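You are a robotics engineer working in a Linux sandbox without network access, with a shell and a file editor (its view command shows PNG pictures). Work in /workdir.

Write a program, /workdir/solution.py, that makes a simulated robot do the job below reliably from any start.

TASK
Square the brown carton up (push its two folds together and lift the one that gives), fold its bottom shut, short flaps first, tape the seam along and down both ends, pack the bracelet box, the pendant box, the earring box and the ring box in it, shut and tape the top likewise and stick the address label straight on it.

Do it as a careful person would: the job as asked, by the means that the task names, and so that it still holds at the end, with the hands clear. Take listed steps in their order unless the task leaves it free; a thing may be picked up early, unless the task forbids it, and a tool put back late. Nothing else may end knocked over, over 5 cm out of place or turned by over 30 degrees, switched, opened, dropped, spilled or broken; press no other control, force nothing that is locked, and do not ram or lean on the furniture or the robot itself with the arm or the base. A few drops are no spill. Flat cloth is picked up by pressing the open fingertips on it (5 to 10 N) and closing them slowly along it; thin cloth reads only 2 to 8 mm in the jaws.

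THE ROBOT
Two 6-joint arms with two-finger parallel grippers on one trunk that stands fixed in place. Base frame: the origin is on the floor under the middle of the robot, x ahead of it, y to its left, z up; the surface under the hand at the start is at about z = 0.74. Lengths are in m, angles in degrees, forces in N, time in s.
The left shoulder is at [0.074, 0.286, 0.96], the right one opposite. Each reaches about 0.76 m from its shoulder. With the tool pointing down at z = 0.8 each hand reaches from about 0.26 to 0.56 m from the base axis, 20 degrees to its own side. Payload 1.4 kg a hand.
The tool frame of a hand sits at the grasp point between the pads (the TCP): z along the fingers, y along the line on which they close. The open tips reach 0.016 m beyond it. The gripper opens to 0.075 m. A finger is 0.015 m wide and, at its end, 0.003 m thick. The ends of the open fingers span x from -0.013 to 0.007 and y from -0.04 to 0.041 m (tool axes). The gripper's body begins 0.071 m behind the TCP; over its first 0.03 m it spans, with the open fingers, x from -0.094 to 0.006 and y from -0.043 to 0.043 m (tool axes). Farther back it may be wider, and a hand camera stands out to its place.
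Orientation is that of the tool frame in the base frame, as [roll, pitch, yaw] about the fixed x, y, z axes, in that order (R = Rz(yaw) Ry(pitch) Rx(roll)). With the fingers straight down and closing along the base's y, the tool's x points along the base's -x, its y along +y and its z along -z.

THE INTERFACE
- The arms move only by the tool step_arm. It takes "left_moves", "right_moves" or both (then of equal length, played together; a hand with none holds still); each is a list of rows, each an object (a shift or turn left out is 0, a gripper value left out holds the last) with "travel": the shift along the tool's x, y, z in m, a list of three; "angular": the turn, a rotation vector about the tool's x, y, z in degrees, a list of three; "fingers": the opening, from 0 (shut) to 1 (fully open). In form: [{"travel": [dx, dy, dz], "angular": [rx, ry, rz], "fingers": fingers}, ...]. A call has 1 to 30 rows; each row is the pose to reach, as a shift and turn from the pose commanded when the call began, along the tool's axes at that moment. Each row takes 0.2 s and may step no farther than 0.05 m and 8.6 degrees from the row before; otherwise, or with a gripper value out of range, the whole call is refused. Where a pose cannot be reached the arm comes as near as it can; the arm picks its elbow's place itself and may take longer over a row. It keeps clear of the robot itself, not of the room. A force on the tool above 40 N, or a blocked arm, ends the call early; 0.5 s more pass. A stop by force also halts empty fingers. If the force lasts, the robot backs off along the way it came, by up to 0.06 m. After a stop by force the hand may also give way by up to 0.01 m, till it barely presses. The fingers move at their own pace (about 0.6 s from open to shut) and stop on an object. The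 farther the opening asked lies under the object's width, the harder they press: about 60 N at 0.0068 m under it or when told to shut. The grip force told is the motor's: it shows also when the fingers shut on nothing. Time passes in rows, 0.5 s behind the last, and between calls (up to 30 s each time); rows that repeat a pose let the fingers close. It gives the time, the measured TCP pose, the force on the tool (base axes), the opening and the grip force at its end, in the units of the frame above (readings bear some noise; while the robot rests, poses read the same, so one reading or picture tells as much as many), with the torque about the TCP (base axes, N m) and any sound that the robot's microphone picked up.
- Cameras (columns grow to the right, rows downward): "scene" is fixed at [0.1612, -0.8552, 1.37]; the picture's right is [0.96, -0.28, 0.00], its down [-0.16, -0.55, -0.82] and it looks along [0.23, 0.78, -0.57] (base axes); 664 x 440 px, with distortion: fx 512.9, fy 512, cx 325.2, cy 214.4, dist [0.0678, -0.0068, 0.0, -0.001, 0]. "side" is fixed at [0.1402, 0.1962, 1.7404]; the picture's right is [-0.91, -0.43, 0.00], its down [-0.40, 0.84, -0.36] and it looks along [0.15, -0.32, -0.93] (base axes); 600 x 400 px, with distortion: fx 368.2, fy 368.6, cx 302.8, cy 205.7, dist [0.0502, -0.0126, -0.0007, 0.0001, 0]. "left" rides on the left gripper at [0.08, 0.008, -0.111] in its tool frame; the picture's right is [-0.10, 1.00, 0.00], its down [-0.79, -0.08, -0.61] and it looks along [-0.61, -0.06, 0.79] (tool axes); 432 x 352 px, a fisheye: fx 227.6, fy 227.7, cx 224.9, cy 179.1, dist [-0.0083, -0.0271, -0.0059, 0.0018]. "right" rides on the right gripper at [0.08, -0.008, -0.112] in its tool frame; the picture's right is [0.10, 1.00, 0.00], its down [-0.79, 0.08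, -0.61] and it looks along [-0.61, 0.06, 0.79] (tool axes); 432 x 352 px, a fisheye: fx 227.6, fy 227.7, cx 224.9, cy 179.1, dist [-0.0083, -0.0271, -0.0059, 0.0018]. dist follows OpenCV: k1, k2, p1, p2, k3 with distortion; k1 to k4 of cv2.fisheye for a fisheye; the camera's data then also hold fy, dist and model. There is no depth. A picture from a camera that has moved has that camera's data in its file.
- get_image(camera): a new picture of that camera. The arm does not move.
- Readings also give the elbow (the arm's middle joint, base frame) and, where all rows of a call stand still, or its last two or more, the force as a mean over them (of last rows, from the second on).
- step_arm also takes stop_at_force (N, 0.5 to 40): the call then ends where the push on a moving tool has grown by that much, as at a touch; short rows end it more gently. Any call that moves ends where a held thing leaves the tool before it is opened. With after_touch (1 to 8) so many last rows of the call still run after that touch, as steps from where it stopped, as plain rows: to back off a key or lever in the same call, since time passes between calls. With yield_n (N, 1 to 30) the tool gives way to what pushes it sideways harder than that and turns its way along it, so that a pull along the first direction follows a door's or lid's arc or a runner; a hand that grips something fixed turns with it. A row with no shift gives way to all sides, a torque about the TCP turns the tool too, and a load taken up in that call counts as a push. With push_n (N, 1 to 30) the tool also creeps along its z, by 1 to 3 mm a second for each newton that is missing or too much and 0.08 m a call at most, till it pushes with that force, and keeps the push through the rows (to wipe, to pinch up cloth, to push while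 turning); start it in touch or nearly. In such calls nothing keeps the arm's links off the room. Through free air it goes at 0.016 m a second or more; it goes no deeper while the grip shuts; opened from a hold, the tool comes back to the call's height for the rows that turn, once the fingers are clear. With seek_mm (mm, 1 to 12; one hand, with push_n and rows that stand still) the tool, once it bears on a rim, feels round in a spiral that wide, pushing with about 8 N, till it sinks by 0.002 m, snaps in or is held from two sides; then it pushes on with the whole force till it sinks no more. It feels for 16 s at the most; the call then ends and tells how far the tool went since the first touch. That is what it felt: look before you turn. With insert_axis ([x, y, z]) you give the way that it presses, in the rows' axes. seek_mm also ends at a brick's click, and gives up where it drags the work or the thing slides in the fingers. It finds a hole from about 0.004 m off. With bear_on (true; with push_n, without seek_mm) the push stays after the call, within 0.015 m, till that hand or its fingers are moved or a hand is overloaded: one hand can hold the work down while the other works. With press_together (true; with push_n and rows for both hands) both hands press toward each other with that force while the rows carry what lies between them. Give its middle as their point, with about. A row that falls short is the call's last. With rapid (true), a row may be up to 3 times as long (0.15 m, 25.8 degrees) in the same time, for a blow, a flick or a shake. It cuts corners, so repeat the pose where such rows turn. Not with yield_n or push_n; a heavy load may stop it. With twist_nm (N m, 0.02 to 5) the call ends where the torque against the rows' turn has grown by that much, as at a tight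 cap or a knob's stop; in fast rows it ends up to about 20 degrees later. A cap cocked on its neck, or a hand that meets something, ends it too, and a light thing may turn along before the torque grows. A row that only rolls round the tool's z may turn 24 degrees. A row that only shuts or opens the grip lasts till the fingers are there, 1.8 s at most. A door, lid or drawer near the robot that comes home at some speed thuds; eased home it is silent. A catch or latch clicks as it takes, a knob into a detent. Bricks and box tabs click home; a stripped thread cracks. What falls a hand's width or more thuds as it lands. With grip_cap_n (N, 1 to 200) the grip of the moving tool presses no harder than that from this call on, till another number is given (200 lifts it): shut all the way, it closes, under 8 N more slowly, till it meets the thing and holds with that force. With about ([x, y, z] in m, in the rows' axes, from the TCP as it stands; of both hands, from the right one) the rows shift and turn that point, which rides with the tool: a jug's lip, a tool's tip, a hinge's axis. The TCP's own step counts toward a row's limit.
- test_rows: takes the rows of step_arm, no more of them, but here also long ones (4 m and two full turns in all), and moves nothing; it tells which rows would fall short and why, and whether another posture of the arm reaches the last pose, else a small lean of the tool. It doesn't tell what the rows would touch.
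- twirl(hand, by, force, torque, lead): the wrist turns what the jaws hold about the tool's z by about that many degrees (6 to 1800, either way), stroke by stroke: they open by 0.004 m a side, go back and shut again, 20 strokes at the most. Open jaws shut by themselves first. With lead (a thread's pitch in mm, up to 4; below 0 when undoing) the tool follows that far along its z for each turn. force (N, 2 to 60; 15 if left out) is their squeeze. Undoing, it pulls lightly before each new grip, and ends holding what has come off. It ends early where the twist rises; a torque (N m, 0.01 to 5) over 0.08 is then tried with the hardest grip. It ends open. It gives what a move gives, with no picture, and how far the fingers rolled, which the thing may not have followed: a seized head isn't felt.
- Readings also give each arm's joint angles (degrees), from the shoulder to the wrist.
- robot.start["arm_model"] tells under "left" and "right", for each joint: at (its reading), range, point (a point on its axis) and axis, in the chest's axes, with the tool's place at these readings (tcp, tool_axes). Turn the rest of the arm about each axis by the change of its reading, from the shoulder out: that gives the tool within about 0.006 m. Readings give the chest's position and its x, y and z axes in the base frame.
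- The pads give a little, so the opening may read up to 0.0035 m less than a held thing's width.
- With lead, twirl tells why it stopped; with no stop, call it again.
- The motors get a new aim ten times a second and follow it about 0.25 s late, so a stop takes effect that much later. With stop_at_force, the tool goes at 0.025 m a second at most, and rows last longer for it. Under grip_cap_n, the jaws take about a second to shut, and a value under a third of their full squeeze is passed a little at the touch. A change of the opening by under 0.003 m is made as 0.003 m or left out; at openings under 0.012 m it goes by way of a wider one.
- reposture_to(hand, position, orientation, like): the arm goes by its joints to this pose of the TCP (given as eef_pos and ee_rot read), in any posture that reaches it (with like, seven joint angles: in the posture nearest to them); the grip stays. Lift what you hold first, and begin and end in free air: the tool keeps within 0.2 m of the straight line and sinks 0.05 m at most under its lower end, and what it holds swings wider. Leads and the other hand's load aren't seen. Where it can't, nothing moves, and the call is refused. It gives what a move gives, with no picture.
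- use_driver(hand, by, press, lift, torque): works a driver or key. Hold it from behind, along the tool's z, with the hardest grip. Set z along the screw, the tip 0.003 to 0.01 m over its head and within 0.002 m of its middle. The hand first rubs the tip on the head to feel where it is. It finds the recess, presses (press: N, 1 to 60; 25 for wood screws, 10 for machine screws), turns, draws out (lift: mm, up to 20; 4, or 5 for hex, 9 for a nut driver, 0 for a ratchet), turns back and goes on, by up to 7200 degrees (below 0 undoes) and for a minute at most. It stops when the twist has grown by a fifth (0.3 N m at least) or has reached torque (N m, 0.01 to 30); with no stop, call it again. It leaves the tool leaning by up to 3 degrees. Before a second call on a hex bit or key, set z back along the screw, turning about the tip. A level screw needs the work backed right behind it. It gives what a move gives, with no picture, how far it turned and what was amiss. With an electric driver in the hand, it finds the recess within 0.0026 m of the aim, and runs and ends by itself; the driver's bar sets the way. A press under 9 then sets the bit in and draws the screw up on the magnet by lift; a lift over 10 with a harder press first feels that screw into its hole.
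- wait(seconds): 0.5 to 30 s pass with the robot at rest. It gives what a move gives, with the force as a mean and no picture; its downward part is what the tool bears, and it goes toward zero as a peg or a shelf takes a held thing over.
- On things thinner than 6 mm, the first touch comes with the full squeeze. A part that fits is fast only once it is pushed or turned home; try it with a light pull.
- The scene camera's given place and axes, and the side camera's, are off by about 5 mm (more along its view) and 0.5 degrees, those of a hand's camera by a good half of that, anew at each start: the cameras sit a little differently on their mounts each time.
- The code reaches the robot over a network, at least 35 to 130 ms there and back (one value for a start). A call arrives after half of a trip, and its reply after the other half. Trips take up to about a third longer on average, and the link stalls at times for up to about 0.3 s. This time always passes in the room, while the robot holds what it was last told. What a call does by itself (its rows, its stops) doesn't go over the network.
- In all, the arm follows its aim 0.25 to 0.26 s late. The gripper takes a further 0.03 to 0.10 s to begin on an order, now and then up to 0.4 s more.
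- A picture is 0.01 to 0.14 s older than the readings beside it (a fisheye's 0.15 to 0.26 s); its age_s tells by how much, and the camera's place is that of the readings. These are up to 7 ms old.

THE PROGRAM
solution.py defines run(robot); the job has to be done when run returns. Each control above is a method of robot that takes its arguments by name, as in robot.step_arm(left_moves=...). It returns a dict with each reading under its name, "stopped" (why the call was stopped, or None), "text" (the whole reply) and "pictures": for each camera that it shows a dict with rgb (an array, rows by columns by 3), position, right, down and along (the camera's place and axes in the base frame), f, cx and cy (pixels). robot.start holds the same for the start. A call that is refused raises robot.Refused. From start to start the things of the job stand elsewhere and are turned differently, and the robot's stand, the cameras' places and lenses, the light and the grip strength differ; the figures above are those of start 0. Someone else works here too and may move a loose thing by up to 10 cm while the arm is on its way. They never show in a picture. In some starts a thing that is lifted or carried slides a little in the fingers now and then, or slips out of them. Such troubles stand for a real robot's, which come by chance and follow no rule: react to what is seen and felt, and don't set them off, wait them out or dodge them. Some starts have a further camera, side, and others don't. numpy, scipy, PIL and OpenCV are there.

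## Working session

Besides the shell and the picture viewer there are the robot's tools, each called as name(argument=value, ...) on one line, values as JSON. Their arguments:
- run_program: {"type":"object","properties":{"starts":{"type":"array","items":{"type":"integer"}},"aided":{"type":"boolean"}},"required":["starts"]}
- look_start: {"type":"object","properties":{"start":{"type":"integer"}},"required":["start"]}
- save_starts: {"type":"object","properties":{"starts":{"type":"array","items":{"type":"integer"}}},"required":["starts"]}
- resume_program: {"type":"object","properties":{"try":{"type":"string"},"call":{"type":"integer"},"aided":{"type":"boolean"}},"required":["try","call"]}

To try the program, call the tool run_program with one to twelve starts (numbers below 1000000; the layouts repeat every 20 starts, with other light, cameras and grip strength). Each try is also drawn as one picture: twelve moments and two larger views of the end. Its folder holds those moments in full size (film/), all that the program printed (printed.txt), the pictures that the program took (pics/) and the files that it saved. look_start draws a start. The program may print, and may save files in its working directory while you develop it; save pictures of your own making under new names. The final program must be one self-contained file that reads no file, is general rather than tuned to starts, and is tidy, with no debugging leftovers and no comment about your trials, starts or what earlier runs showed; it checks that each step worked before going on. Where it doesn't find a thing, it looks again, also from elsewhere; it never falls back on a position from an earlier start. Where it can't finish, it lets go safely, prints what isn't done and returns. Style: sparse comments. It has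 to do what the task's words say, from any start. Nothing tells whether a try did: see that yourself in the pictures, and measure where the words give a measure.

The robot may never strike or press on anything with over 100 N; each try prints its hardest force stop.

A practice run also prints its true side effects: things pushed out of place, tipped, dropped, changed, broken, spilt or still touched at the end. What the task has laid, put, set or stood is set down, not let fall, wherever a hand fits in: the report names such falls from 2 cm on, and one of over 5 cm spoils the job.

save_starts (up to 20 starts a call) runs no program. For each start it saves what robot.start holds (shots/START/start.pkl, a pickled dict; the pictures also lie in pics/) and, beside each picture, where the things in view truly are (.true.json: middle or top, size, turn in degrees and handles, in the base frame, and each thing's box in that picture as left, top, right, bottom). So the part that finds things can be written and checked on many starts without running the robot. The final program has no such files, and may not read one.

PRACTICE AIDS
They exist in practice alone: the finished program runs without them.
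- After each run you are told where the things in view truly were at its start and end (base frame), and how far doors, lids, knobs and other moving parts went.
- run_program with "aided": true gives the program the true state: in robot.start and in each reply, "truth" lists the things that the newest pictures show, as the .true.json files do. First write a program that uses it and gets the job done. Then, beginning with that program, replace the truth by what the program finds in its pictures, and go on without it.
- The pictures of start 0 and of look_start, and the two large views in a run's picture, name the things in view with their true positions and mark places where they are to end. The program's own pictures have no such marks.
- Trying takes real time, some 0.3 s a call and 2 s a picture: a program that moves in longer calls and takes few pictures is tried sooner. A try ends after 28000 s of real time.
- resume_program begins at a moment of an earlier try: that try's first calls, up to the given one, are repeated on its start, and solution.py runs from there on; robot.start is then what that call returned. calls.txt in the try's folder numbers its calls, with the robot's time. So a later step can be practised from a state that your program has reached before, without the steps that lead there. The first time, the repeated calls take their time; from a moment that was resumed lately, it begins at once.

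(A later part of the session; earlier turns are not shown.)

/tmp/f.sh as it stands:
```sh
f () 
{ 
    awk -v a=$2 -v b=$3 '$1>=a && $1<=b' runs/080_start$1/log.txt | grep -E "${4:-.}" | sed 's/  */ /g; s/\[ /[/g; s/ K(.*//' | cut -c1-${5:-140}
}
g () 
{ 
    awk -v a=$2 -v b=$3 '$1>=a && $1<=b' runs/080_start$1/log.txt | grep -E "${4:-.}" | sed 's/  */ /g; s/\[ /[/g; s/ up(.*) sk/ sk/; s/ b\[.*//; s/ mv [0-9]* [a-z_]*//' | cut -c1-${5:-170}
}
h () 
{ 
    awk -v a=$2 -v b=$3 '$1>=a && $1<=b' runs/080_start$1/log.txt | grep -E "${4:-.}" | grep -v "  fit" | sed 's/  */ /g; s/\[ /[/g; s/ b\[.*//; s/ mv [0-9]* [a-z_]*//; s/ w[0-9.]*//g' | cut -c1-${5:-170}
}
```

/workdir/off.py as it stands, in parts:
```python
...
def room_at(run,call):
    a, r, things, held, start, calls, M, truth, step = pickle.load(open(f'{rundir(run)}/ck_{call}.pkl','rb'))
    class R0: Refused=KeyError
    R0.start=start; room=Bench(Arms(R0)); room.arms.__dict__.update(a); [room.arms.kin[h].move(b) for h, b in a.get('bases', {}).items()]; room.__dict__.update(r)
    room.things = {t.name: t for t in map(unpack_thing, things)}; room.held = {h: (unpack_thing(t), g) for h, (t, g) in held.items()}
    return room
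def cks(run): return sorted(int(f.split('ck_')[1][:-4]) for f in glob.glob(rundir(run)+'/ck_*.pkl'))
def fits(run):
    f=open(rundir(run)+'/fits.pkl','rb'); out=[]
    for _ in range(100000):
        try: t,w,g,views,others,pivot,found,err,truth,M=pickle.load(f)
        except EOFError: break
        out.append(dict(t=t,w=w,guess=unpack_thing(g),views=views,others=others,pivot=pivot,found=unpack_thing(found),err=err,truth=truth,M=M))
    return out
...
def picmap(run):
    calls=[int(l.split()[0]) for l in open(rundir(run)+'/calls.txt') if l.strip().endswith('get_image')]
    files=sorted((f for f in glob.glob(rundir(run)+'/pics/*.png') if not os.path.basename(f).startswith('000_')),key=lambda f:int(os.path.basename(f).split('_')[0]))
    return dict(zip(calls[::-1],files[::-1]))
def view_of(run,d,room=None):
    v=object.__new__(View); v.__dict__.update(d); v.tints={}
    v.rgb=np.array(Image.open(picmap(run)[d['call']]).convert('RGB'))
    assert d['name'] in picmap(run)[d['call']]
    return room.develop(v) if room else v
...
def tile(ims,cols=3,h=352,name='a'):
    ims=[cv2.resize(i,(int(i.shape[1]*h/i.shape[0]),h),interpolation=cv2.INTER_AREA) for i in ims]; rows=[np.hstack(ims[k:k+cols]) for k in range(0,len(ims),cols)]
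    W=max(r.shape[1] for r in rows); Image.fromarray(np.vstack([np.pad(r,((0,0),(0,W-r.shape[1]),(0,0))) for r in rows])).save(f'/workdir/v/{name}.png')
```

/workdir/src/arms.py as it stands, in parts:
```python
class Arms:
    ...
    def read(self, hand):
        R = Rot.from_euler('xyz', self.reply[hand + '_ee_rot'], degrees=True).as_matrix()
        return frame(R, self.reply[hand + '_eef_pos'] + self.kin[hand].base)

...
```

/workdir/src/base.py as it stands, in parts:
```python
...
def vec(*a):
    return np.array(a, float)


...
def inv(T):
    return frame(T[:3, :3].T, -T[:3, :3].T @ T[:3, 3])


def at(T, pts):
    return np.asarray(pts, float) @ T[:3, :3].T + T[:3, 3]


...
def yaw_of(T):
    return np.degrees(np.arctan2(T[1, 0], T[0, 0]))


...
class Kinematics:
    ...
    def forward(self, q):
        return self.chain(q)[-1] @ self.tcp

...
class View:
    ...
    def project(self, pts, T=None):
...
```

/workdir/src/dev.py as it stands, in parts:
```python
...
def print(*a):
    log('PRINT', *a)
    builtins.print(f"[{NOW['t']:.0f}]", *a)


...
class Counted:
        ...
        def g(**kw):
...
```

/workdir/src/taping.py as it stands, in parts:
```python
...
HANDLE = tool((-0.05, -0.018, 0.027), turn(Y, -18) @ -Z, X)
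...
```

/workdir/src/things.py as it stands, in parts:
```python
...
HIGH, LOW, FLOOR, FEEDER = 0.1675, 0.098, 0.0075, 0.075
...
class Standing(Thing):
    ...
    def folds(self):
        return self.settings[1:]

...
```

```bash
cd /workdir; awk '$1>=1005 && $1<=1076' runs/080_start34/log.txt | grep -E "mv [0-9]+ (bend|pinch|fold_pair)|==|TEXT" | sed 's/  */ /g; s/K(.*sk/sk/; s/ b\[.*\] t/ t/' | cut -c1-170; echo; awk '$1>=985 && $1<=1014' runs/080_start22/log.txt | grep -E "mv [0-9]+ (fold_pair)|==|TEXT" | sed 's/  */ /g; s/K(.*sk/sk/; s/ b\[.*\] t/ t/' | cut -c1-170
```

```text
1005 mv 643 fold_pair l(406,-45,162) lag(-2,-1,2) 0.3d F[2,-2,4] w39.6 r(379,-261,157) lag(-2,-2,-2) 0.7d F[7,-1,0] w39.6 sk87 t[-0,25,-0,23]
1007 mv 644 fold_pair l(407,-67,147) lag(2,5,4) 1.0d F[-8,9,1] w39.4 r(381,-236,144) lag(-4,-4,1) 1.3d F[-1,-4,4] w39.6 sk87 t[-0,43,-0,34]
1008 mv 645 fold_pair l(410,-77,138) lag(8,13,2) 2.4d F[-8,12,0] w39.6 r(381,-224,136) lag(-5,-10,1) 2.2d F[0,-6,6] w39.6 sk87 t[-0,55,-0,51]
1009 mv 646 fold_pair l(409,-83,129) lag(7,9,8) 1.9d F[1,4,7] w39.6 r(382,-218,123) lag(-5,-6,4) 2.2d F[-1,-5,7] w39.6 sk87 t[-0,76,-0,64]
1010 mv 647 fold_pair l(408,-87,117) lag(6,4,12) 1.4d F[-1,4,7] w39.6 r(384,-214,110) lag(-3,-1,5) 1.1d F[-1,-2,7] w39.4 sk87 t[-0,97,-0,82]
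1012 mv 648 fold_pair l(408,-89,107) lag(5,-1,15) 1.7d F[-7,8,4] w39.6 r(391,-210,100) lag(5,7,9) 2.4d F[0,0,7] w39.6 sk87 t[-0,108,-0,99]
1013 mv 649 fold_pair l(410,-96,98) lag(7,-14,18) 4.1d F[-8,7,2] w39.6 r(398,-211,94) lag(13,13,14) 4.6d F[-6,0,4] w39.6 sk87 t[-0,115,-0,109]
1014 mv 650 fold_pair l(410,-89,88) lag(5,-18,17) 4.8d F[-7,6,2] w39.6 r(397,-206,92) lag(12,27,21) 8.0d F[0,4,10] w39.4 sk87 t[-0,116,-0,124]
1031 mv 652 fold_pair l(401,-88,79) lag(-2,-6,-1) 1.3d F[9,-10,0] w39.6 r(391,-210,89) lag(6,13,10) 3.9d F[7,3,2] w39.6 sk87 t[-0,119,-0,130]
1033 mv 653 fold_pair l(405,-94,169) lag(4,-1,-1) 0.5d F[0,-1,-4] w39.6 r(390,-210,171) lag(3,2,1) 0.8d F[0,0,-4] w39.6 sk87 t[-0,71,-0,76]
1033 == slide call 653 cpu 37 sk87 t[-0,71,-0,76]
1036 mv 654 pinch_flap r(179,-518,320) lag(-2,1,4) 0.9d F[1,-3,3] w39.6 sk87 t[-0,71,-0,76]
1038 mv 655 pinch_flap l(335,-58,249) lag(1,-0,-1) 0.3d F[1,1,-4] w29.5 sk87 t[-0,71,-0,76]
1040 mv 658 pinch_flap l(334,-62,154) lag(-4,2,-2) 0.9d F[0,-1,3] w29.5 sk87 t[-0,71,-0,76]
1040 mv 659 pinch_flap l(338,-65,154) lag(-0,-2,-1) 0.2d F[-9,9,1] w2.5 sk87 t[-0,71,0,76]
1044 == bend 2 call 664 cpu 37 sk87 t[-0,71,-1,76]
1050 mv 665 pinch_flap l(286,334,259) lag(-3,-1,-1) 0.3d F[5,2,2] w29.5 sk87 t[-,71,-1,-]
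1057 mv 667 pinch_flap r(472,-235,207) lag(-1,-0,2) 0.4d F[-10,4,0] w29.5 sk87 t[-0,71,-1,76]
1059 mv 670 pinch_flap r(468,-231,159) lag(-1,-0,3) 0.7d F[-1,0,3] w29.5 sk87 t[-0,71,-1,76]
1060 mv 671 pinch_flap r(470,-230,157) lag(1,-0,1) 0.7d F[-11,5,2] w2.5 sk87 t[-0,71,-1,76]
1062 mv 672 bend r(451,-231,154) lag(-4,-1,0) 5.0d F[8,-3,5] w2.9 sk88 t[6,71,-1,76]
1065 mv 673 bend r(439,-234,154) lag(-3,-4,4) 8.1d F[7,-5,15] w4.0 sk89 t[12,72,-1,77]
1068 mv 674 bend r(428,-234,151) lag(-2,-4,9) 12.1d F[8,-4,19] w9.0 sk89 t[12,72,-1,78]
1070 mv 675 bend r(422,-235,155) lag(1,-5,22) 15.0d F[5,-5,24] w14.3 sk89 t[13,73,-1,79]
1072 mv 676 bend r(409,-234,163) lag(-5,-5,42) 19.7d F[5,-6,29] w18.0 sk89 t[14,74,-1,80]
1073 TEXT 677 stopped in row 6 (right hand): the force on the tool passed its limit at 43 N (the readings are from after the stop); the commanded pose is now the measured
1073 mv 677 bend r(408,-238,166) lag(0,0,0) 0.0d F[3,-2,5] w17.3 sk89 t[15,75,-1,81]

985 mv 625 fold_pair l(404,-32,158) lag(1,1,-2) 0.4d F[1,-1,3] w40.0 r(387,-251,160) lag(0,-0,0) 0.4d F[7,-3,1] w39.6 sk87 t[-0,24,-1,24]
987 mv 626 fold_pair l(401,-54,146) lag(-0,6,2) 1.2d F[-8,8,1] w40.0 r(385,-227,144) lag(-4,-4,1) 1.1d F[0,-5,5] w39.6 sk87 t[-0,38,-1,37]
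988 mv 627 fold_pair l(400,-66,138) lag(0,14,2) 2.6d F[-8,11,1] w40.0 r(387,-213,136) lag(-4,-8,-0) 2.0d F[1,-6,5] w39.6 sk87 t[-0,54,-1,51]
989 mv 628 fold_pair l(401,-71,129) lag(1,11,8) 2.1d F[-1,5,7] w39.8 r(387,-206,125) lag(-3,-4,4) 1.6d F[-1,-5,7] w39.6 sk87 t[-0,70,-1,64]
990 mv 629 fold_pair l(400,-74,115) lag(0,7,10) 1.3d F[0,3,8] w39.8 r(387,-204,111) lag(-4,-1,6) 1.0d F[-1,-2,8] w39.4 sk87 t[-0,88,-1,85]
992 mv 630 fold_pair l(402,-80,107) lag(2,-2,16) 1.4d F[-9,9,4] w40.0 r(395,-200,101) lag(5,6,10) 2.3d F[1,-1,6] w39.6 sk87 t[-0,102,-1,99]
993 mv 631 fold_pair l(408,-86,100) lag(7,-15,20) 4.5d F[-8,6,2] w40.0 r(397,-203,88) lag(7,10,9) 3.0d F[-6,0,3] w39.6 sk87 t[-0,118,-1,108]
994 mv 632 fold_pair l(410,-79,92) lag(8,-19,21) 5.2d F[-6,5,2] w40.0 r(393,-211,79) lag(5,13,8) 3.5d F[-1,2,5] w39.6 sk87 t[-0,132,-1,120]
1011 mv 634 fold_pair l(399,-81,81) lag(-2,-11,2) 1.5d F[8,-9,0] w40.0 r(392,-207,83) lag(2,6,3) 1.3d F[6,3,-1] w39.6 sk87 t[-0,125,-1,127]
1012 mv 635 fold_pair l(402,-83,169) lag(2,-2,-1) 0.8d F[-1,0,-4] w40.0 r(393,-201,172) lag(2,1,2) 0.6d F[-1,0,-3] w39.6 sk87 t[-0,80,-1,74]
```

```bash
cd /workdir; source /tmp/f.sh; echo 31a; h 31 540 555 "up_the|TEXT|PRINT" 120 | head -14; echo 31b; h 31 640 755 "up_the|along|down_and|TEXT|PRINT" 110 | awk '/TEXT/{printf "   <%s %s %s %s>", $4,$5,$6,$7; next}{printf "\n%s", $0}' | sed 's/K(.*//' | cut -c1-120
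```

```text
31a
547 r(588,-322,272) lag(-2,-0,0) 0.8d F[11,-9,-2] K(402,-165,119) yaw-40 up(0,-90) sk89
549 r(576,-307,271) lag(1,2,-1) 1.1d F[14,-12,-3] K(402,-165,119) yaw-40 up(0,-90) sk89
550 r(575,-305,281) lag(1,5,-1) 1.1d F[5,-2,-8] K(402,-165,119) yaw-40 up(0,-90) sk89
551 r(574,-307,290) lag(2,5,-2) 1.1d F[4,-1,-10] K(402,-165,119) yaw-40 up(0,-90) sk89
552 r(574,-308,299) lag(2,5,-4) 1.2d F[4,0,-9] K(402,-165,119) yaw-40 up(0,-90) sk89
553 r(573,-309,308) lag(2,4,-5) 1.2d F[5,0,-10] K(402,-165,119) yaw-40 up(0,-90) sk89
554 r(573,-309,318) lag(1,4,-3) 1.2d F[2,0,-11] K(402,-165,119) yaw-40 up(0,-90) sk89
554 PRINT tape: the tape does not take
31b

643 r(581,-304,272) lag(0,1,-0) 1.0d F[13,-8,-2] 
645 r(568,-290,273) lag(2,2,1) 1.1d F[11,-11,-4] 
646 r(568,-290,278) lag(3,4,-4) 1.3d F[6,-2,-10] 
647 r(567,-291,289) lag(3,4,-4) 1.2d F[5,-1,-10] 
648 r(566,-292,298) lag(3,4,-5) 1.2d F[6,-1,-9] 
649 r(566,-293,309) lag(3,4,-4) 1.1d F[4,1,-9] 
650 r(565,-293,318) lag(3,4,-4) 1.1d F[5,-2,-9] 
651 r(565,-297,327) lag(2,-1,3) 0.6d F[3,1,-7] 
653 r(559,-291,350) lag(0,-0,-2) 1.1d F[2,-2,-7] 
654 r(534,-270,361) lag(-3,1,1) 1.4d F[11,-8,0] 
656 r(520,-257,364) lag(-4,2,6) 1.3d F[9,-7,1] 
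657 r(516,-254,365) lag(-5,2,6) 1.6d F[6,-4,4] 
658 r(514,-253,364) lag(-4,1,4) 1.4d F[7,-5,10] 
659 r(506,-247,368) lag(-3,-1,5) 0.5d F[6,-5,10] 
661 r(495,-237,373) lag(2,-5,7) 1.8d F[4,-5,9] 
663 r(481,-225,377) lag(7,-8,9) 3.7d F[6,-4,9] 
675 r(459,-207,379) lag(9,-7,9) 3.9d F[5,-3,8] 
676 r(438,-191,381) lag(8,-6,9) 3.5d F[5,-3,7] 
678 r(419,-177,382) lag(8,-4,8) 3.0d F[5,-2,7] 
679 r(401,-165,382) lag(6,-5,8) 3.5d F[3,-3,8] 
680 r(383,-152,382) lag(5,-4,8) 3.2d F[4,-2,7] 
682 r(367,-139,382) lag(4,-3,8) 3.0d F[4,-1,7] 
683 r(352,-126,381) lag(5,-2,8) 2.7d F[4,-1,7] 
684 r(337,-114,379) lag(4,-1,8) 2.5d F[4,0,6] 
686 r(321,-103,376) lag(3,-1,8) 2.3d F[4,0,6] 
687 r(305,-92,373) lag(1,-1,7) 2.6d F[4,-1,6] 
688 r(296,-77,369) lag(5,3,6) 2.1d F[2,-1,9] 
689 r(278,-64,365) lag(4,4,7) 1.9d F[2,-1,7] 
691 r(263,-55,360) lag(3,3,6) 1.8d F[3,-1,7] 
692 r(249,-45,355) lag(3,2,5) 1.2d F[4,0,7] 
694 r(235,-34,347) lag(3,0,3) 1.1d F[3,0,9] 
695 r(229,-28,343) lag(3,-3,5) 1.6d F[1,0,2] 
696 r(218,-15,343) lag(3,-3,1) 2.3d F[3,-5,-8] 
697 r(203,-1,333) lag(-0,-2,-0) 1.5d F[3,-5,-6] 
699 r(200,5,315) lag(1,-1,2) 1.2d F[1,-1,1] 
700 r(197,8,299) lag(-1,1,1) 0.7d F[1,0,1] 
701 r(200,4,301) lag(-1,-0,5) 2.5d F[-6,8,-2] 
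702 r(200,3,292) lag(2,-0,-1) 0.4d F[-3,4,0] 
704 r(199,5,289) lag(1,1,3) 0.6d F[-3,4,0] 
705 r(200,3,281) lag(2,-1,4) 1.1d F[-4,2,1] 
706 r(200,2,270) lag(2,-2,3) 1.0d F[-6,2,1] 
708 r(199,3,261) lag(1,-1,3) 1.0d F[-6,3,2] 
709 r(200,2,254) lag(1,-2,4) 1.1d F[-7,4,0] 
711 r(213,-9,272) lag(2,-3,8) 1.8d F[-6,3,-9] 
713 r(230,-23,282) lag(4,-5,7) 2.4d F[-7,5,-9] 
714 r(242,-32,292) lag(-2,1,8) 1.7d F[-3,2,-8] 
715 r(231,-28,280) lag(1,-3,-5) 1.6d F[2,-6,-10] 
717 r(222,-16,293) lag(0,-3,-3) 1.2d F[3,-6,-9] 
718 r(207,-2,316) lag(0,-3,-3) 0.9d F[4,-6,-9] 
720 r(201,5,347) lag(1,-2,-3) 1.0d F[4,-6,-9] 
754 PRINT tape: the tape has not stuck all theay
```

```bash
cd /workdir; source /tmp/f.sh; echo 39; h 39 465 575 "up_the|along|down_and|TEXT|PRINT" 110 | awk '/TEXT/{printf "   <%s %s %s %s>", $4,$5,$6,$7; next}{printf "\n%s", $0}' | sed 's/K(.*d K//; s/K(.*) yaw[-0-9]* up([-0-9,]*) sk[0-9]*//' | cut -c1-120
```

```text
39

465 r(612,-305,288) lag(1,8,6) 1.5d F[8,-4,-6] 
466 r(610,-306,298) lag(-0,9,8) 1.2d F[-11,6,-8]    <heard: rip  >
467 r(609,-307,308) lag(-1,8,10) 1.2d F[-10,6,-9] 
468 r(608,-307,314) lag(-1,8,9) 1.1d F[6,-5,-2] 
469 r(608,-307,317) lag(-1,8,4) 1.1d F[-10,5,-10] 
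470 r(606,-313,325) lag(-3,3,10) 0.5d F[-6,5,-6] 
472 r(604,-310,339) lag(-1,-0,-3) 1.0d F[2,0,-8] 
474 r(583,-289,354) lag(-3,1,-1) 1.6d F[12,-8,2] 
475 r(569,-277,353) lag(-3,1,-3) 1.6d F[14,-7,1] 
476 r(566,-273,356) lag(-2,-0,-4) 1.2d F[11,-6,4]    <heard: rip  >
478 r(564,-273,355) lag(-1,-4,-5) 1.2d F[8,-5,8] 
479 r(557,-266,359) lag(2,-7,-4) 1.6d F[8,-6,8] 
481 r(543,-252,362) lag(6,-9,-3) 2.4d F[8,-3,7] 
483 r(526,-237,365) lag(8,-8,-3) 2.7d F[8,-4,6] 
494 r(505,-219,368) lag(6,-5,-3) 2.5d F[7,-4,7] 
495 r(488,-206,370) lag(6,-5,-3) 2.5d F[7,-2,5] 
496 r(469,-191,370) lag(5,-2,-3) 1.9d F[7,-1,6] 
498 r(454,-179,371) lag(5,-1,-3) 1.4d F[6,0,4]    <heard: snap, rip >
499 r(437,-170,370) lag(3,-4,-4) 1.3d F[5,-2,5] 
501 r(423,-157,370) lag(3,-4,-4) 1.5d F[4,-2,6]    <heard: rip  >
502 r(408,-144,369) lag(2,-4,-4) 1.3d F[5,-2,6] 
503 r(393,-131,368) lag(2,-5,-3) 1.3d F[4,-2,6]    <heard: rip  >
505 r(379,-117,365) lag(2,-4,-4) 1.2d F[4,-1,5] 
506 r(363,-103,362) lag(1,-3,-4) 1.1d F[5,0,6] 
508 r(349,-91,359) lag(2,-2,-4) 1.0d F[5,0,5] 
509 r(333,-81,356) lag(1,-3,-3) 1.0d F[5,1,6]    <heard: rip  >
510 r(319,-69,351) lag(1,-3,-3) 0.7d F[4,0,5] 
512 r(308,-54,345) lag(5,-1,-4) 1.2d F[2,-1,8]    <heard: rip  >
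513 r(290,-42,339) lag(3,-1,-5) 1.1d F[3,-1,6]    <heard: rip  >
514 r(278,-37,335) lag(-1,-1,-3) 1.5d F[2,-2,1] 
515 r(271,-27,339) lag(1,-2,-3) 1.4d F[2,-6,-9] 
516 r(258,-16,332) lag(0,-1,-4) 2.0d F[2,-1,1] 
518 r(252,-11,310) lag(-0,-2,-6) 2.2d F[1,0,0] 
519 r(250,-8,298) lag(-1,-2,-5) 1.8d F[2,-1,1] 
520 r(252,-8,300) lag(-1,1,-1) 0.4d F[-5,3,0] 
521 r(254,-13,293) lag(4,-5,-3) 2.4d F[-2,1,1] 
523 r(255,-14,286) lag(3,-7,-1) 3.3d F[-4,2,1] 
524 r(255,-12,273) lag(3,-7,-3) 3.8d F[-5,1,0] 
526 r(257,-10,267) lag(3,-6,-0) 2.9d F[-8,3,2] 
527 r(257,-10,260) lag(4,-6,2) 2.6d F[-8,3,1] 
528 r(258,-11,250) lag(5,-6,1) 2.9d F[-2,2,2] 
530 r(270,-21,269) lag(4,-6,6) 3.1d F[-5,4,-10]    <heard: snap  >
532 r(285,-35,282) lag(4,-6,9) 3.1d F[-4,6,-9] 
533 r(295,-47,285) lag(-2,-3,3) 1.1d F[-1,2,-10] 
535 r(284,-37,280) lag(-2,-2,-5) 1.8d F[-1,-6,-8] 
536 r(275,-27,292) lag(0,-2,-5) 1.7d F[0,-4,-8] 
538 r(259,-13,317) lag(0,-1,-2) 1.2d F[0,-6,-8] 
540 r(252,-8,349) lag(1,-2,-1) 1.0d F[1,-5,-9] 
574 PRINT tape: the tape has not stuck all theay
```

```bash
cd /workdir; for s in 31 39 22 23 32; do echo "--- $s"; grep -E "TEXT|== tape|PRINT" runs/080_start$s/log.txt | grep -E "heard|== tape|PRINT" | awk '{if ($2=="TEXT") {s=""; for(i=5;i<=NF;i++) s=s substr($i,1,1); printf "%s%s ", $1, s} else printf "\n%s %s %s %s %s %s %s:  ", $1,$2,$3,$4,$5,$6,$7}'; echo; done
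```

```text
--- 31

496 == tape call 300 cpu 28:  
554 PRINT tape: the tape does not:  649r 650r 657r 686s 692r 713s 
754 PRINT tape: the tape has not:  810r 812r 814r 827r 841rr 844r 845r 847r 850r 853r 856r 859r 860r 868r 874r 879s 
1360 == tape call 862 cpu 45:  1411r 1412sr 1415r 1423r 1427r 1429r 1444r 1445r 1450r 1451r 1454r 1456r 1459r 1462r 1463r 1471r 1472r 1477r 1478sr 1481s 
1612 PRINT DONE 12   :  
--- 39

410 == tape call 256 cpu 19:  467r 478r 499sr 502r 505r 510r 513r 514r 532s 
574 PRINT tape: the tape has not:  640r 643r 651r 658r 672r 673r 674r 677r 680r 683r 684r 687r 688r 691r 699r 701r 710s 
1235 PRINT fold_pair: the short flaps do:  
1391 == tape call 879 cpu 37:  1450r 1451sr 1452r 1454r 1462r 1464r 1482r 1483r 1485r 1486r 1489r 1492r 1494r 1497r 1500r 1501r 1510r 1511r 1514r 1516sr 1520s 
1544 PRINT tape: stopped in row 7:  1611r 1612r 1613sr 1615r 1623r 1626r 1643r 1645r 1646r 1649r 1650r 1653r 1656r 1657r 1660r 1663r 1672r 1673r 1677r 1678sr 1681s 
1817 PRINT DONE 12   :  
--- 22

498 == tape call 293 cpu 40:  549r 550r 552r 561r 565r 567r 578r 580r 583r 585r 587r 590r 593r 596r 597r 606r 609r 616s 
1012 PRINT fold_pair: the short flaps do:  
1150 == tape call 708 cpu 51:  1207r 1208sr 1211r 1220r 1226r 1242r 1243r 1246r 1248r 1251r 1253r 1257r 1258r 1261r 1270r 1272r 1275r 1277sr 1299s 
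1417 PRINT DONE 12   :  
--- 23

457 == tape call 285 cpu 30:  510r 513r 520r 527r 541r 542r 545r 546r 549r 551r 554r 555r 558r 561r 569r 570r 573r 580s 
876 PRINT pack: the ring box was:  
1102 == tape call 700 cpu 43:  1154r 1156r 1156sr 1160r 1166r 1169r 1185r 1186r 1188r 1190r 1192r 1195r 1196r 1199r 1202r 1205r 1213r 1215r 1218r 1219sr 1220r 1224rs 
1360 PRINT DONE 12   :  
--- 32

119 PRINT square: stopped in row 6:  
477 == tape call 301 cpu 42:  
497 PRINT tape: stopped in row 10:  563r 565r 573r 577r 591r 592r 595r 598r 599r 602r 604r 606r 610r 611r 620r 621r 624r 630s 
1050 PRINT bend: the flap does not:  
1153 == tape call 755 cpu 54:  1200r 1201sr 1204r 1213r 1215r 1219r 1233r 1236r 1237r 1240r 1242r 1244r 1248r 1249r 1252r 1260r 1263r 1266r 1267sr 1270s 
1398 PRINT DONE 12   :  
```

```bash
cd /workdir; ls runs/080_start31/film runs/080_start39/film; python3 - <<'E'
from PIL import Image
import glob
ims=[]
for s in (22,23,31,32,39):
    f=sorted(glob.glob(f'/workdir/runs/080_start{s}/film/*'))
    print(s,f[-3:], Image.open(f[-1]).size)
E
```

```text
runs/080_start31/film:
00_0s.png
01_308s.png
02_533s.png
03_923s.png
04_1051s.png
05_1130s.png
06_1175s.png
07_1247s.png
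08_1395s.png
09_1540s.png
10_1590s.png
11_1614s.png

runs/080_start39/film:
00_0s.png
01_317s.png
02_783s.png
03_906s.png
04_1076s.png
05_1150s.png
06_1264s.png
07_1391s.png
08_1595s.png
09_1733s.png
10_1794s.png
11_1818s.png
22 ['/workdir/runs/080_start22/film/09_1202s.png', '/workdir/runs/080_start22/film/10_1395s.png', '/workdir/runs/080_start22/film/11_1418s.png'] (640, 400)
23 ['/workdir/runs/080_start23/film/09_1210s.png', '/workdir/runs/080_start23/film/10_1290s.png', '/workdir/runs/080_start23/film/11_1361s.png'] (640, 400)
31 ['/workdir/runs/080_start31/film/09_1540s.png', '/workdir/runs/080_start31/film/10_1590s.png', '/workdir/runs/080_start31/film/11_1614s.png'] (640, 400)
32 ['/workdir/runs/080_start32/film/09_1259s.png', '/workdir/runs/080_start32/film/10_1330s.png', '/workdir/runs/080_start32/film/11_1399s.png'] (640, 400)
39 ['/workdir/runs/080_start39/film/09_1733s.png', '/workdir/runs/080_start39/film/10_1794s.png', '/workdir/runs/080_start39/film/11_1818s.png'] (640, 400)
```

```bash
cd /workdir; grep -E "TEXT" runs/080_start22/log.txt | awk '$1>1200 && $1<1300' | cut -c1-150 | head -5; python3 - <<'E'
from PIL import Image
print(Image.open('/workdir/runs/080_start22/film.png').size)
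import numpy as np
ims=[]
for s in (22,23,31,32,39):
    im=Image.open(f'/workdir/runs/080_start{s}/film.png').convert('RGB'); W,H=im.size
    ims.append(im)
ims[0].save('/workdir/v/a.png')
E
```

```text
1207    TEXT 741 heard: rip
1208    TEXT 742 heard: snap, rip
1211    TEXT 745 heard: rip
1220    TEXT 752 heard: rip
1226    TEXT 755 heard: rip
(1280, 1000)
```

View /workdir/v/a.png

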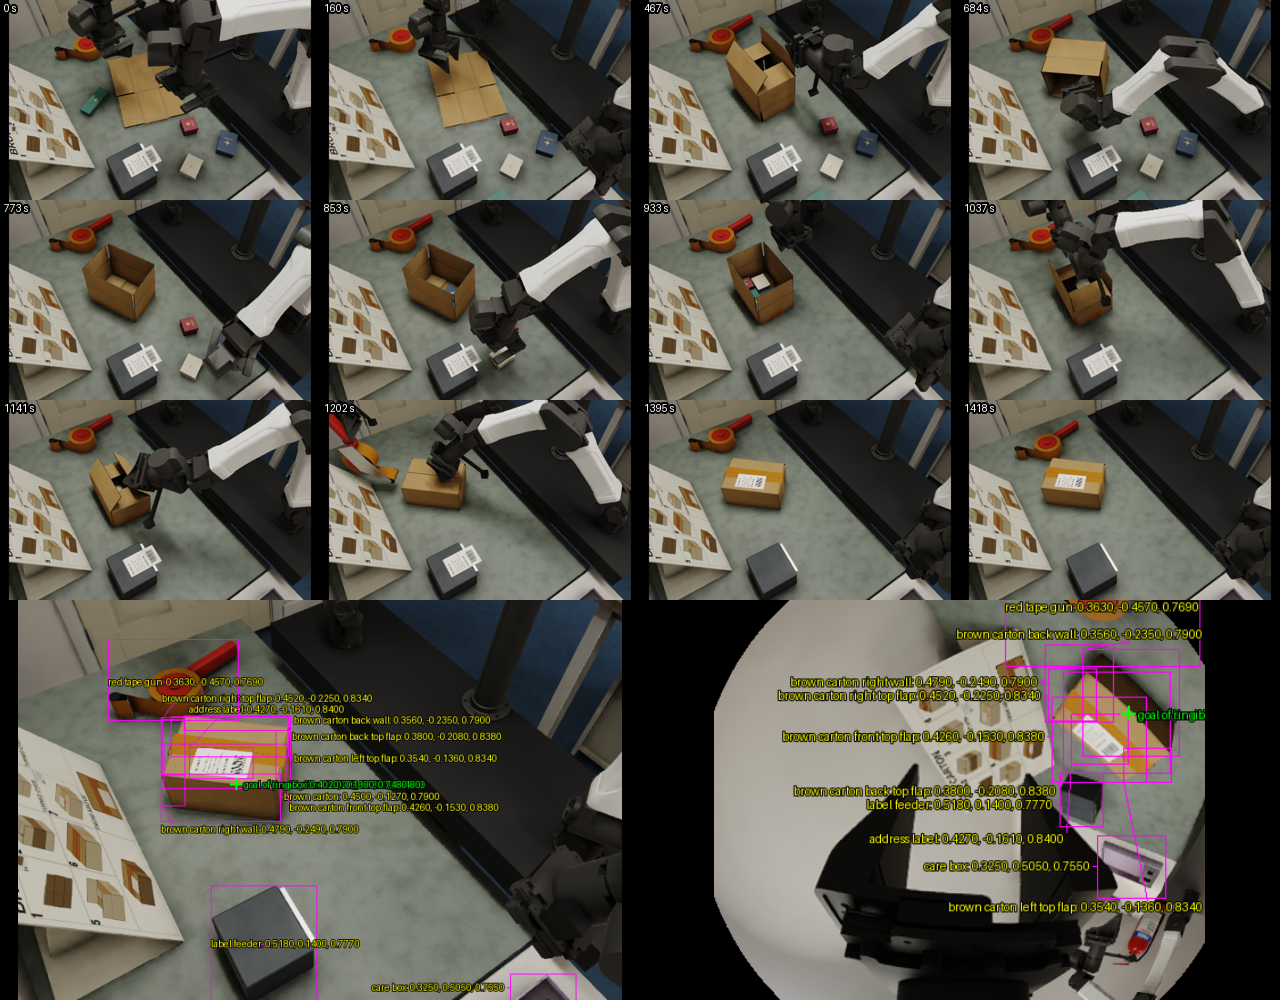

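```bash
cd /workdir; cat > /tmp/a2.py <<'E'
exec(open('/workdir/off.py').read())
ims=[]
for s in (22,23,31,32,39):
    run=f'080_start{s}'
    F=[f for f in fits(run) if f['guess'].name=='carton' and isinstance(f['guess'],Standing)]
    # the last carton fits
    got={}
    for f in F[-6:]:
        for d in f['views']:
            if d['name'] in ('scene','right','left') and d['call'] in picmap(run): got[d['name'],d['call']]=(d,f)
    keys=sorted(got,key=lambda k:k[1])
    sel=[[k for k in keys if k[0]==n][i] for n,i in (('scene',-1),('right',-1),('left',-1)) if any(k[0]==n for k in keys)]
    row=[]
    for k in sel:
        d,f=got[k]; v=view_of(run,d)
        c=v.project(at(f['found'].T,[(0,0,0.05)]))[0]; r=int(v.f[0]*0.16/np.linalg.norm(v.T[:3,3]-f['found'].T[:3,3]))
        im=cv2.getRectSubPix(v.rgb,(2*r,2*r),(float(c[0]),float(c[1])))
        row.append(cv2.resize(im,(260,260),interpolation=cv2.INTER_CUBIC))
    row+= [np.zeros((260,260,3),np.uint8)]*(3-len(row))
    ims.append(np.vstack(row))
Image.fromarray(np.hstack(ims)).save('/workdir/v/a.png')
E
python3 /tmp/a2.py
```

```text
(no output)
```

View /workdir/v/a.png

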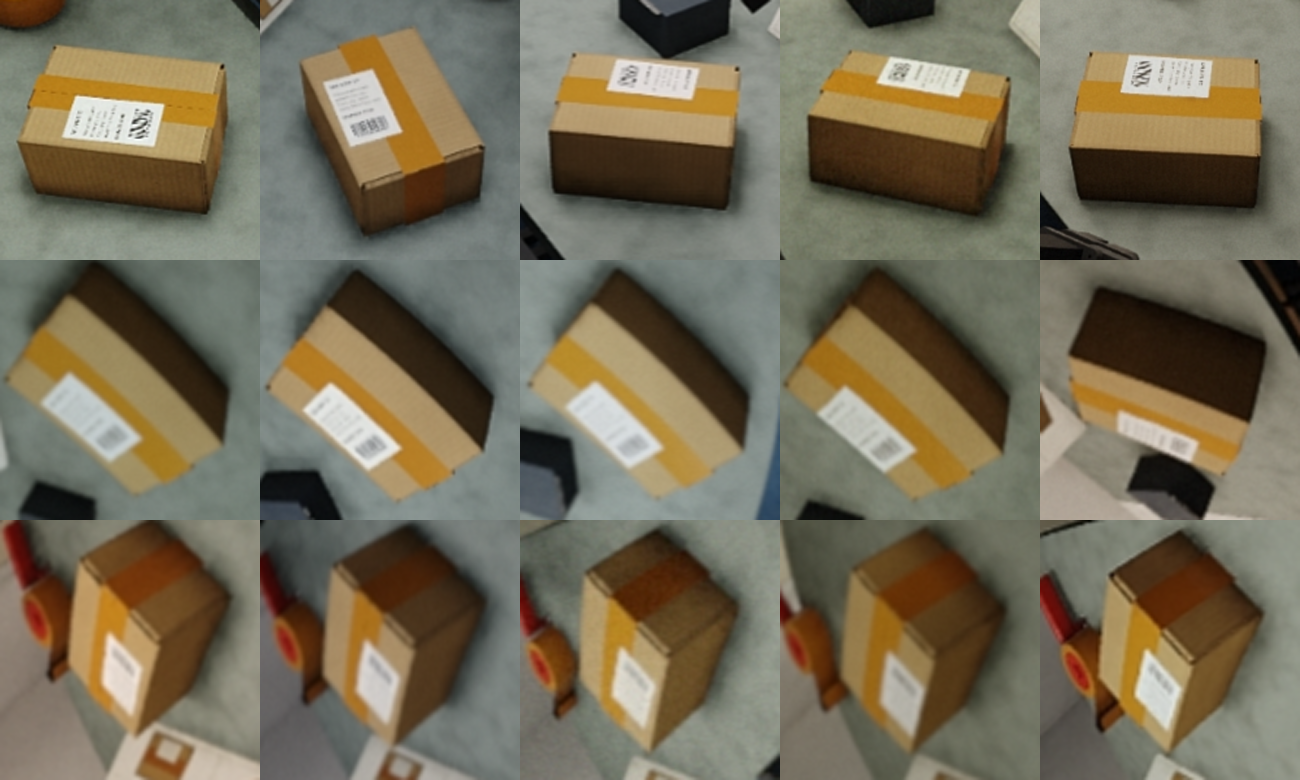

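```bash
cd /workdir; cat > /tmp/a2.py <<'E'
exec(open('/workdir/off.py').read())
ims=[]
for s in (22,23,31,32,39):
    run=f'080_start{s}'
    seen=set()
    for f in fits(run):
        if not isinstance(f['found'],Standing) or f['found'].height!=LOW or f['found'].folds[0]<80 and s!=32: continue
        for d in f['views']:
            if d['call'] in seen or d['call'] not in picmap(run): continue
            seen.add(d['call'])
            T=f['found'].T; e=at(inv(T),d['T'][:3,3]) - vec(0.1,0,0.05); c=e[0]/np.linalg.norm(e)
            if c>0.25: ims.append((c/np.linalg.norm(e),s,f['t'],d,f))
ims.sort(key=lambda a:-a[0])
print([(round(a[0],1),a[1],a[2],a[3]['name']) for a in ims[:40]])
out=[]
for _,s,t,d,f in [a for a in ims if a[4]['found'].folds[0]>80][:8]:
    v=view_of(f'080_start{s}',d); c=v.project(at(f['found'].T,[(0.1,0,0.05)]))[0]; r=int(v.f[0]*0.1/np.linalg.norm(v.T[:3,3]-at(f['found'].T,(0.1,0,0.05))))
    im=cv2.resize(cv2.getRectSubPix(v.rgb,(2*r,2*r),(float(c[0]),float(c[1]))),(300,300),interpolation=cv2.INTER_CUBIC)
    cv2.putText(im,f'{s} {t:.0f}',(5,15),0,0.5,(255,255,255)); out.append(im)
tile(out,4,300)
E
python3 /tmp/a2.py
```

```text
[(np.float64(2.2), 32, 992.7, 'right'), (np.float64(0.7), 32, 1029.5, 'scene'), (np.float64(0.6), 32, 992.7, 'scene'), (np.float64(0.6), 32, 711.0, 'right'), (np.float64(0.6), 32, 963.9, 'scene'), (np.float64(0.6), 32, 946.3, 'scene'), (np.float64(0.6), 32, 942.6, 'scene'), (np.float64(0.6), 32, 1144.5, 'scene'), (np.float64(0.6), 32, 1117.8, 'scene'), (np.float64(0.6), 32, 1112.8, 'scene'), (np.float64(0.5), 32, 1080.9, 'scene'), (np.float64(0.5), 32, 1070.5, 'scene'), (np.float64(0.4), 32, 934.1, 'scene'), (np.float64(0.4), 32, 921.8, 'scene'), (np.float64(0.4), 32, 711.0, 'scene'), (np.float64(0.4), 32, 863.2, 'scene'),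 (np.float64(0.4), 32, 731.0, 'scene'), (np.float64(0.4), 32, 800.4, 'scene')]Traceback (most recent call last):
  File "/tmp/a2.py", line 20, in <module>
    tile(out,4,300)
    ~~~~^^^^^^^^^^^
  File "<string>", line 42, in tile
ValueError: max() iterable argument is empty
```

View /workdir/v/a.png

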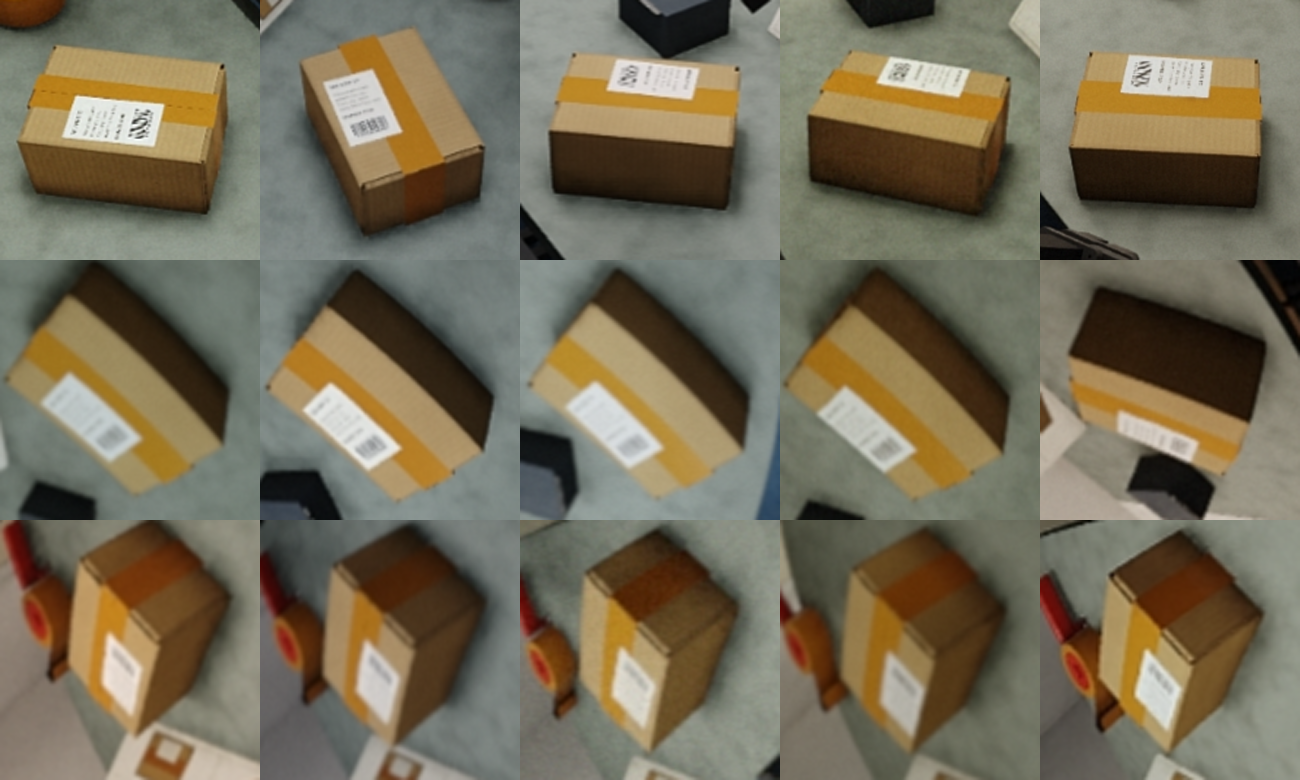

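```bash
cd /workdir; for s in 22 23 32 31; do echo "--- $s"; awk '/== tape/{c++} c==2' runs/080_start$s/log.txt | grep -E "up_the_wall|down_and_cut|heard" | awk '/heard/{h=h $5 $6; next}{match($0,/r\([-0-9,]*\)/); p=substr($0,RSTART,RLENGTH); split(p,a,/[,)]/); printf "%s:%s%s ", substr($4,1,1), a[3], (h?"<" h ">":""); h=""}'; echo; done; grep -n "HIGH\b.*=\|LOW\b.*=" src/things.py | head -3; sed -n 1,30p src/things.py
```

```text
--- 22
u:198 u:201 u:204<rip> u:212<snap,rip> u:222 u:231 u:241<rip> u:249 u:255 u:280 u:291 u:289 u:286 u:285<rip> u:289 u:293 u:295<rip> d:228<ripripripripripripripriprip> d:222<rip> d:217 d:205<rip> d:196 d:189<rip> d:179<snap,rip> d:218 d:213 d:226 d:246 d:282 
--- 23
u:199 u:205 u:203 u:204<rip> u:212<rip> u:222<snap,rip> u:232 u:240 u:248<rip> u:253 u:283 u:289 u:289 u:292<rip> u:290 u:294<rip> u:299 u:302 d:229<ripripripripripripripripriprip> d:226<rip> d:219<rip> d:208 d:198<rip> d:190<snap,rip> d:182<rip> d:223<rip,snap> d:213 d:226 d:252 d:280 
--- 32
u:199 u:204 u:204<rip> u:211<snap,rip> u:222 u:231 u:241<rip> u:248 u:254 u:283 u:292 u:288 u:287 u:287<rip> u:290<rip> u:293 u:296<rip> d:228<ripripripripripripripriprip> d:223<rip> d:215 d:207<rip> d:197 d:189<rip> d:180<snap,rip> d:223<snap> d:212 d:227 d:252 d:281 
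--- 31
u:201 u:200<rip> u:209<snap,rip> u:220 u:228 u:238<rip> u:247 u:253 u:278 u:290 u:290 u:287<rip> u:287 u:291 u:295<rip> u:298<rip> d:229<ripripripripripripripriprip> d:223<rip> d:218<rip> d:210 d:202 d:192<rip> d:184<snap,rip> d:225<snap> d:215 d:224 d:244 d:282 
3:HIGH, LOW, FLOOR, FEEDER = 0.1675, 0.098, 0.0075, 0.075
LONG, WIDE, FLAP, BOARD = 0.2, 0.14, 0.0715, 0.0035
HALF = vec(0.1035, 0.1195, 0.0735)
HIGH, LOW, FLOOR, FEEDER = 0.1675, 0.098, 0.0075, 0.075
BOXES = {'bracelet box': (0.12, 0.042, 0.026), 'pendant box': (0.08, 0.056, 0.03),
         'earring box': (0.066, 0.052, 0.028), 'ring box': (0.05, 0.05, 0.038)}
TINTS = {'carton': lambda u, v, l: np.minimum(2 * u + 0.1, -v) / 0.25,
         'tape gun': lambda u, v, l: (u + 0.4 * np.minimum(v, 0) - 0.3) / 0.4,
         'bracelet box': lambda u, v, l: (-u - 0.7 * np.abs(v)) / 0.2,
         'pendant box': lambda u, v, l: (v - np.maximum(u, 0) - 0.04) / 0.13,
         'earring box': lambda u, v, l: (l - 0.05) / 0.3 * (np.hypot(u, v) < 0.25),
         'ring box': lambda u, v, l: (u + 1.5 * np.minimum(v, 0)) / 0.35,
         'label': lambda u, v, l: (l + 0.1) / 0.4 * (np.hypot(u, v) < 0.25),
         'table': lambda u, v, l: np.minimum(2 - np.hypot(u, v) / 0.09, 5 - np.abs(l + 0.2) / 0.1)}


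def plates(skew=90.0, mouth=(0, 0, 0, 0), foot=(0, 0, 0, 0)):
    """Pose and size of each wall and its two flaps, seen from the wall that lies on the table; the mouth is towards -y."""
    parts, corner = [], vec(-LONG / 2, 0, BOARD)
    for k in range(4):
        length, half = ((LONG, 0.048), (WIDE, 0.044))[k % 2]
        R = turn(Y, -(skew * (k % 2) + 180 * (k // 2)))
        wall = frame(R, corner + R @ vec(length / 2, 0, -BOARD / 2))
        corner = corner + R[:, 0] * length
        parts.append((wall, vec(length, 2 * half, BOARD)))
        for side, folds in ((-1, mouth), (1, foot)):
            crease = frame(turn(X, side * folds[k]), (0, side * half, 0))
            parts.append((wall @ crease @ frame(p=(0, side * FLAP / 2, 0)), vec(length - 0.005, FLAP, BOARD)))
    return parts
```

```bash
cd /workdir; sed -n 104,118p src/things.py; cat > /tmp/a3.py <<'E'
exec(open('/workdir/off.py').read())
first=True
for s in (22,23,25,31,32,34,36,38,39):
    run=f'080_start{s}'; room=room_at(run,cks(run)[-1]); last=-99
    for f in fits(run):
        if f['w']!='shut_long_flaps' or f['t']-last<30 or 'red tape gun' not in f['truth']: continue
        last=f['t']; g=f['truth']['red tape gun']
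        if first: print(g); first=False
        q=f['views'][0]['hands']['right'][0]; T=room.arms.kin['right'].forward(q)
        G=T@inv(HANDLE)
        print(s,round(f['t']),'centre in gun frame',(1000*at(inv(G)@f['M'],g['centre'])).round(),'yaw',g['yaw'],'tilt',g['tilt'],'| believed yaw',round(yaw_of(G)),'tilt',round(np.degrees(np.arccos(G[2,2])),1),[v['name'] for v in f['views']], round(f['views'][0]['hands']['right'][1],4))
E
python3 /tmp/a3.py
```

```text
class Gun(Thing):
    turns, least = range(-180, 180, 15), 0.4

    def shape(self):
        """Its red parts: the roll's hub and the handle."""
        hub = [(frame(turn(Z, a), (0.033, 0.0075, 0.054)), vec(0.0725, 0.0194, 0.002)) for a in range(0, 180, 30)]
        return hub + [(frame(p=(-0.093, -0.018, 0.029)), vec(0.12, 0.022, 0.03))]

    def extent(self):
        return [block((-0.153, -0.02), (-0.03, -0.006), (0.012, 0.046)), block((-0.018, 0.084), (-0.045, 0.06), (0, 0.058)),
                block((0.084, 0.154), (-0.063, -0.015), (0, 0.058))]


class Label(Thing):
    """Its x runs from the end that hangs over the feeder to the end that sticks on it."""
{'name': 'red tape gun', 'centre': [0.597, -0.33, 1.002], 'size': [0.307, 0.125, 0.058], 'yaw': 140.0, 'tilt': 90, 'foot_top_z': [0.836, 1.168], 'handles': [[0.612, -0.343, 1.095]]}
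22 535 centre in gun frame [-0. -5. 24.] yaw 140.0 tilt 90 | believed yaw 139 tilt 90.1 ['scene', 'left'] 0.022
22 1192 centre in gun frame [-0. -4. 23.] yaw 139.0 tilt 90 | believed yaw 138 tilt 89.8 ['scene', 'left'] 0.0218
23 491 centre in gun frame [11. -4. 30.] yaw 147.0 tilt 88 | believed yaw 142 tilt 89.8 ['scene', 'left'] 0.0219
23 1138 centre in gun frame [ 6. -3. 26.] yaw 145.0 tilt 88 | believed yaw 140 tilt 90.1 ['scene', 'left'] 0.0219
25 424 centre in gun frame [ 0. -3. 29.] yaw 139.0 tilt 90 | believed yaw 139 tilt 90.0 ['scene', 'left'] 0.0218
31 533 centre in gun frame [-2. -3. 21.] yaw 127.0 tilt 95 | believed yaw 141 tilt 90.0 ['scene', 'left'] 0.0218
31 629 centre in gun frame [ 0. -2. 28.] yaw 128.0 tilt 94 | believed yaw 139 tilt 90.2 ['scene', 'left'] 0.0218
31 794 centre in gun frame [-0. -1. 31.] yaw 138.0 tilt 91 | believed yaw 140 tilt 90.7 ['scene', 'left'] 0.0218
31 1395 centre in gun frame [-1. -1. 27.] yaw 137.0 tilt 91 | believed yaw 138 tilt 90.6 ['scene', 'left'] 0.0218
32 544 centre in gun frame [ 5.  1. 32.] yaw 142.0 tilt 90 | believed yaw 141 tilt 90.5 ['scene', 'left'] 0.0218
32 1186 centre in gun frame [ 0.  0. 31.] yaw 138.0 tilt 91 | believed yaw 139 tilt 90.1 ['scene', 'left'] 0.0218
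34 593 centre in gun frame [ 3. -0. 27.] yaw 138.0 tilt 90 | believed yaw 138 tilt 90.4 ['scene', 'left'] 0.0219
36 544 centre in gun frame [ 4. -1. 26.] yaw 133.0 tilt 92 | believed yaw 139 tilt 90.2 ['scene', 'left'] 0.0218
36 635 centre in gun frame [ 3.  2. 31.] yaw 136.0 tilt 90 | believed yaw 135 tilt 90.3 ['scene', 'left'] 0.0218
36 671 centre in gun frame [ 3.  2. 32.] yaw 137.0 tilt 89 | believed yaw 136 tilt 89.9 ['left', 'left', 'scene', 'side', 'left', 'right'] 0.0218
36 738 centre in gun frame [-0.  0. 29.] yaw 134.0 tilt 90 | believed yaw 135 tilt 90.3 ['scene', 'left'] 0.0218
36 774 centre in gun frame [ 1.  0. 29.] yaw 134.0 tilt 90 | believed yaw 135 tilt 89.9 ['left', 'left', 'scene', 'side', 'left', 'right'] 0.0218
38 525 centre in gun frame [ 2. -6. 22.] yaw 143.0 tilt 89 | believed yaw 139 tilt 90.1 ['scene', 'left'] 0.0219
39 450 centre in gun frame [-0. -2. 22.] yaw 125.0 tilt 95 | believed yaw 137 tilt 90.3 ['scene', 'left'] 0.0218
39 618 centre in gun frame [ 4.  1. 32.] yaw 134.0 tilt 92 | believed yaw 135 tilt 91.5 ['scene', 'left'] 0.0218
39 1436 centre in gun frame [-1. -1. 29.] yaw 139.0 tilt 90 | believed yaw 139 tilt 89.5 ['scene', 'left'] 0.0219
39 1595 centre in gun frame [-2. -1. 29.] yaw 136.0 tilt 91 | believed yaw 137 tilt 90.2 ['scene', 'left'] 0.0219
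```

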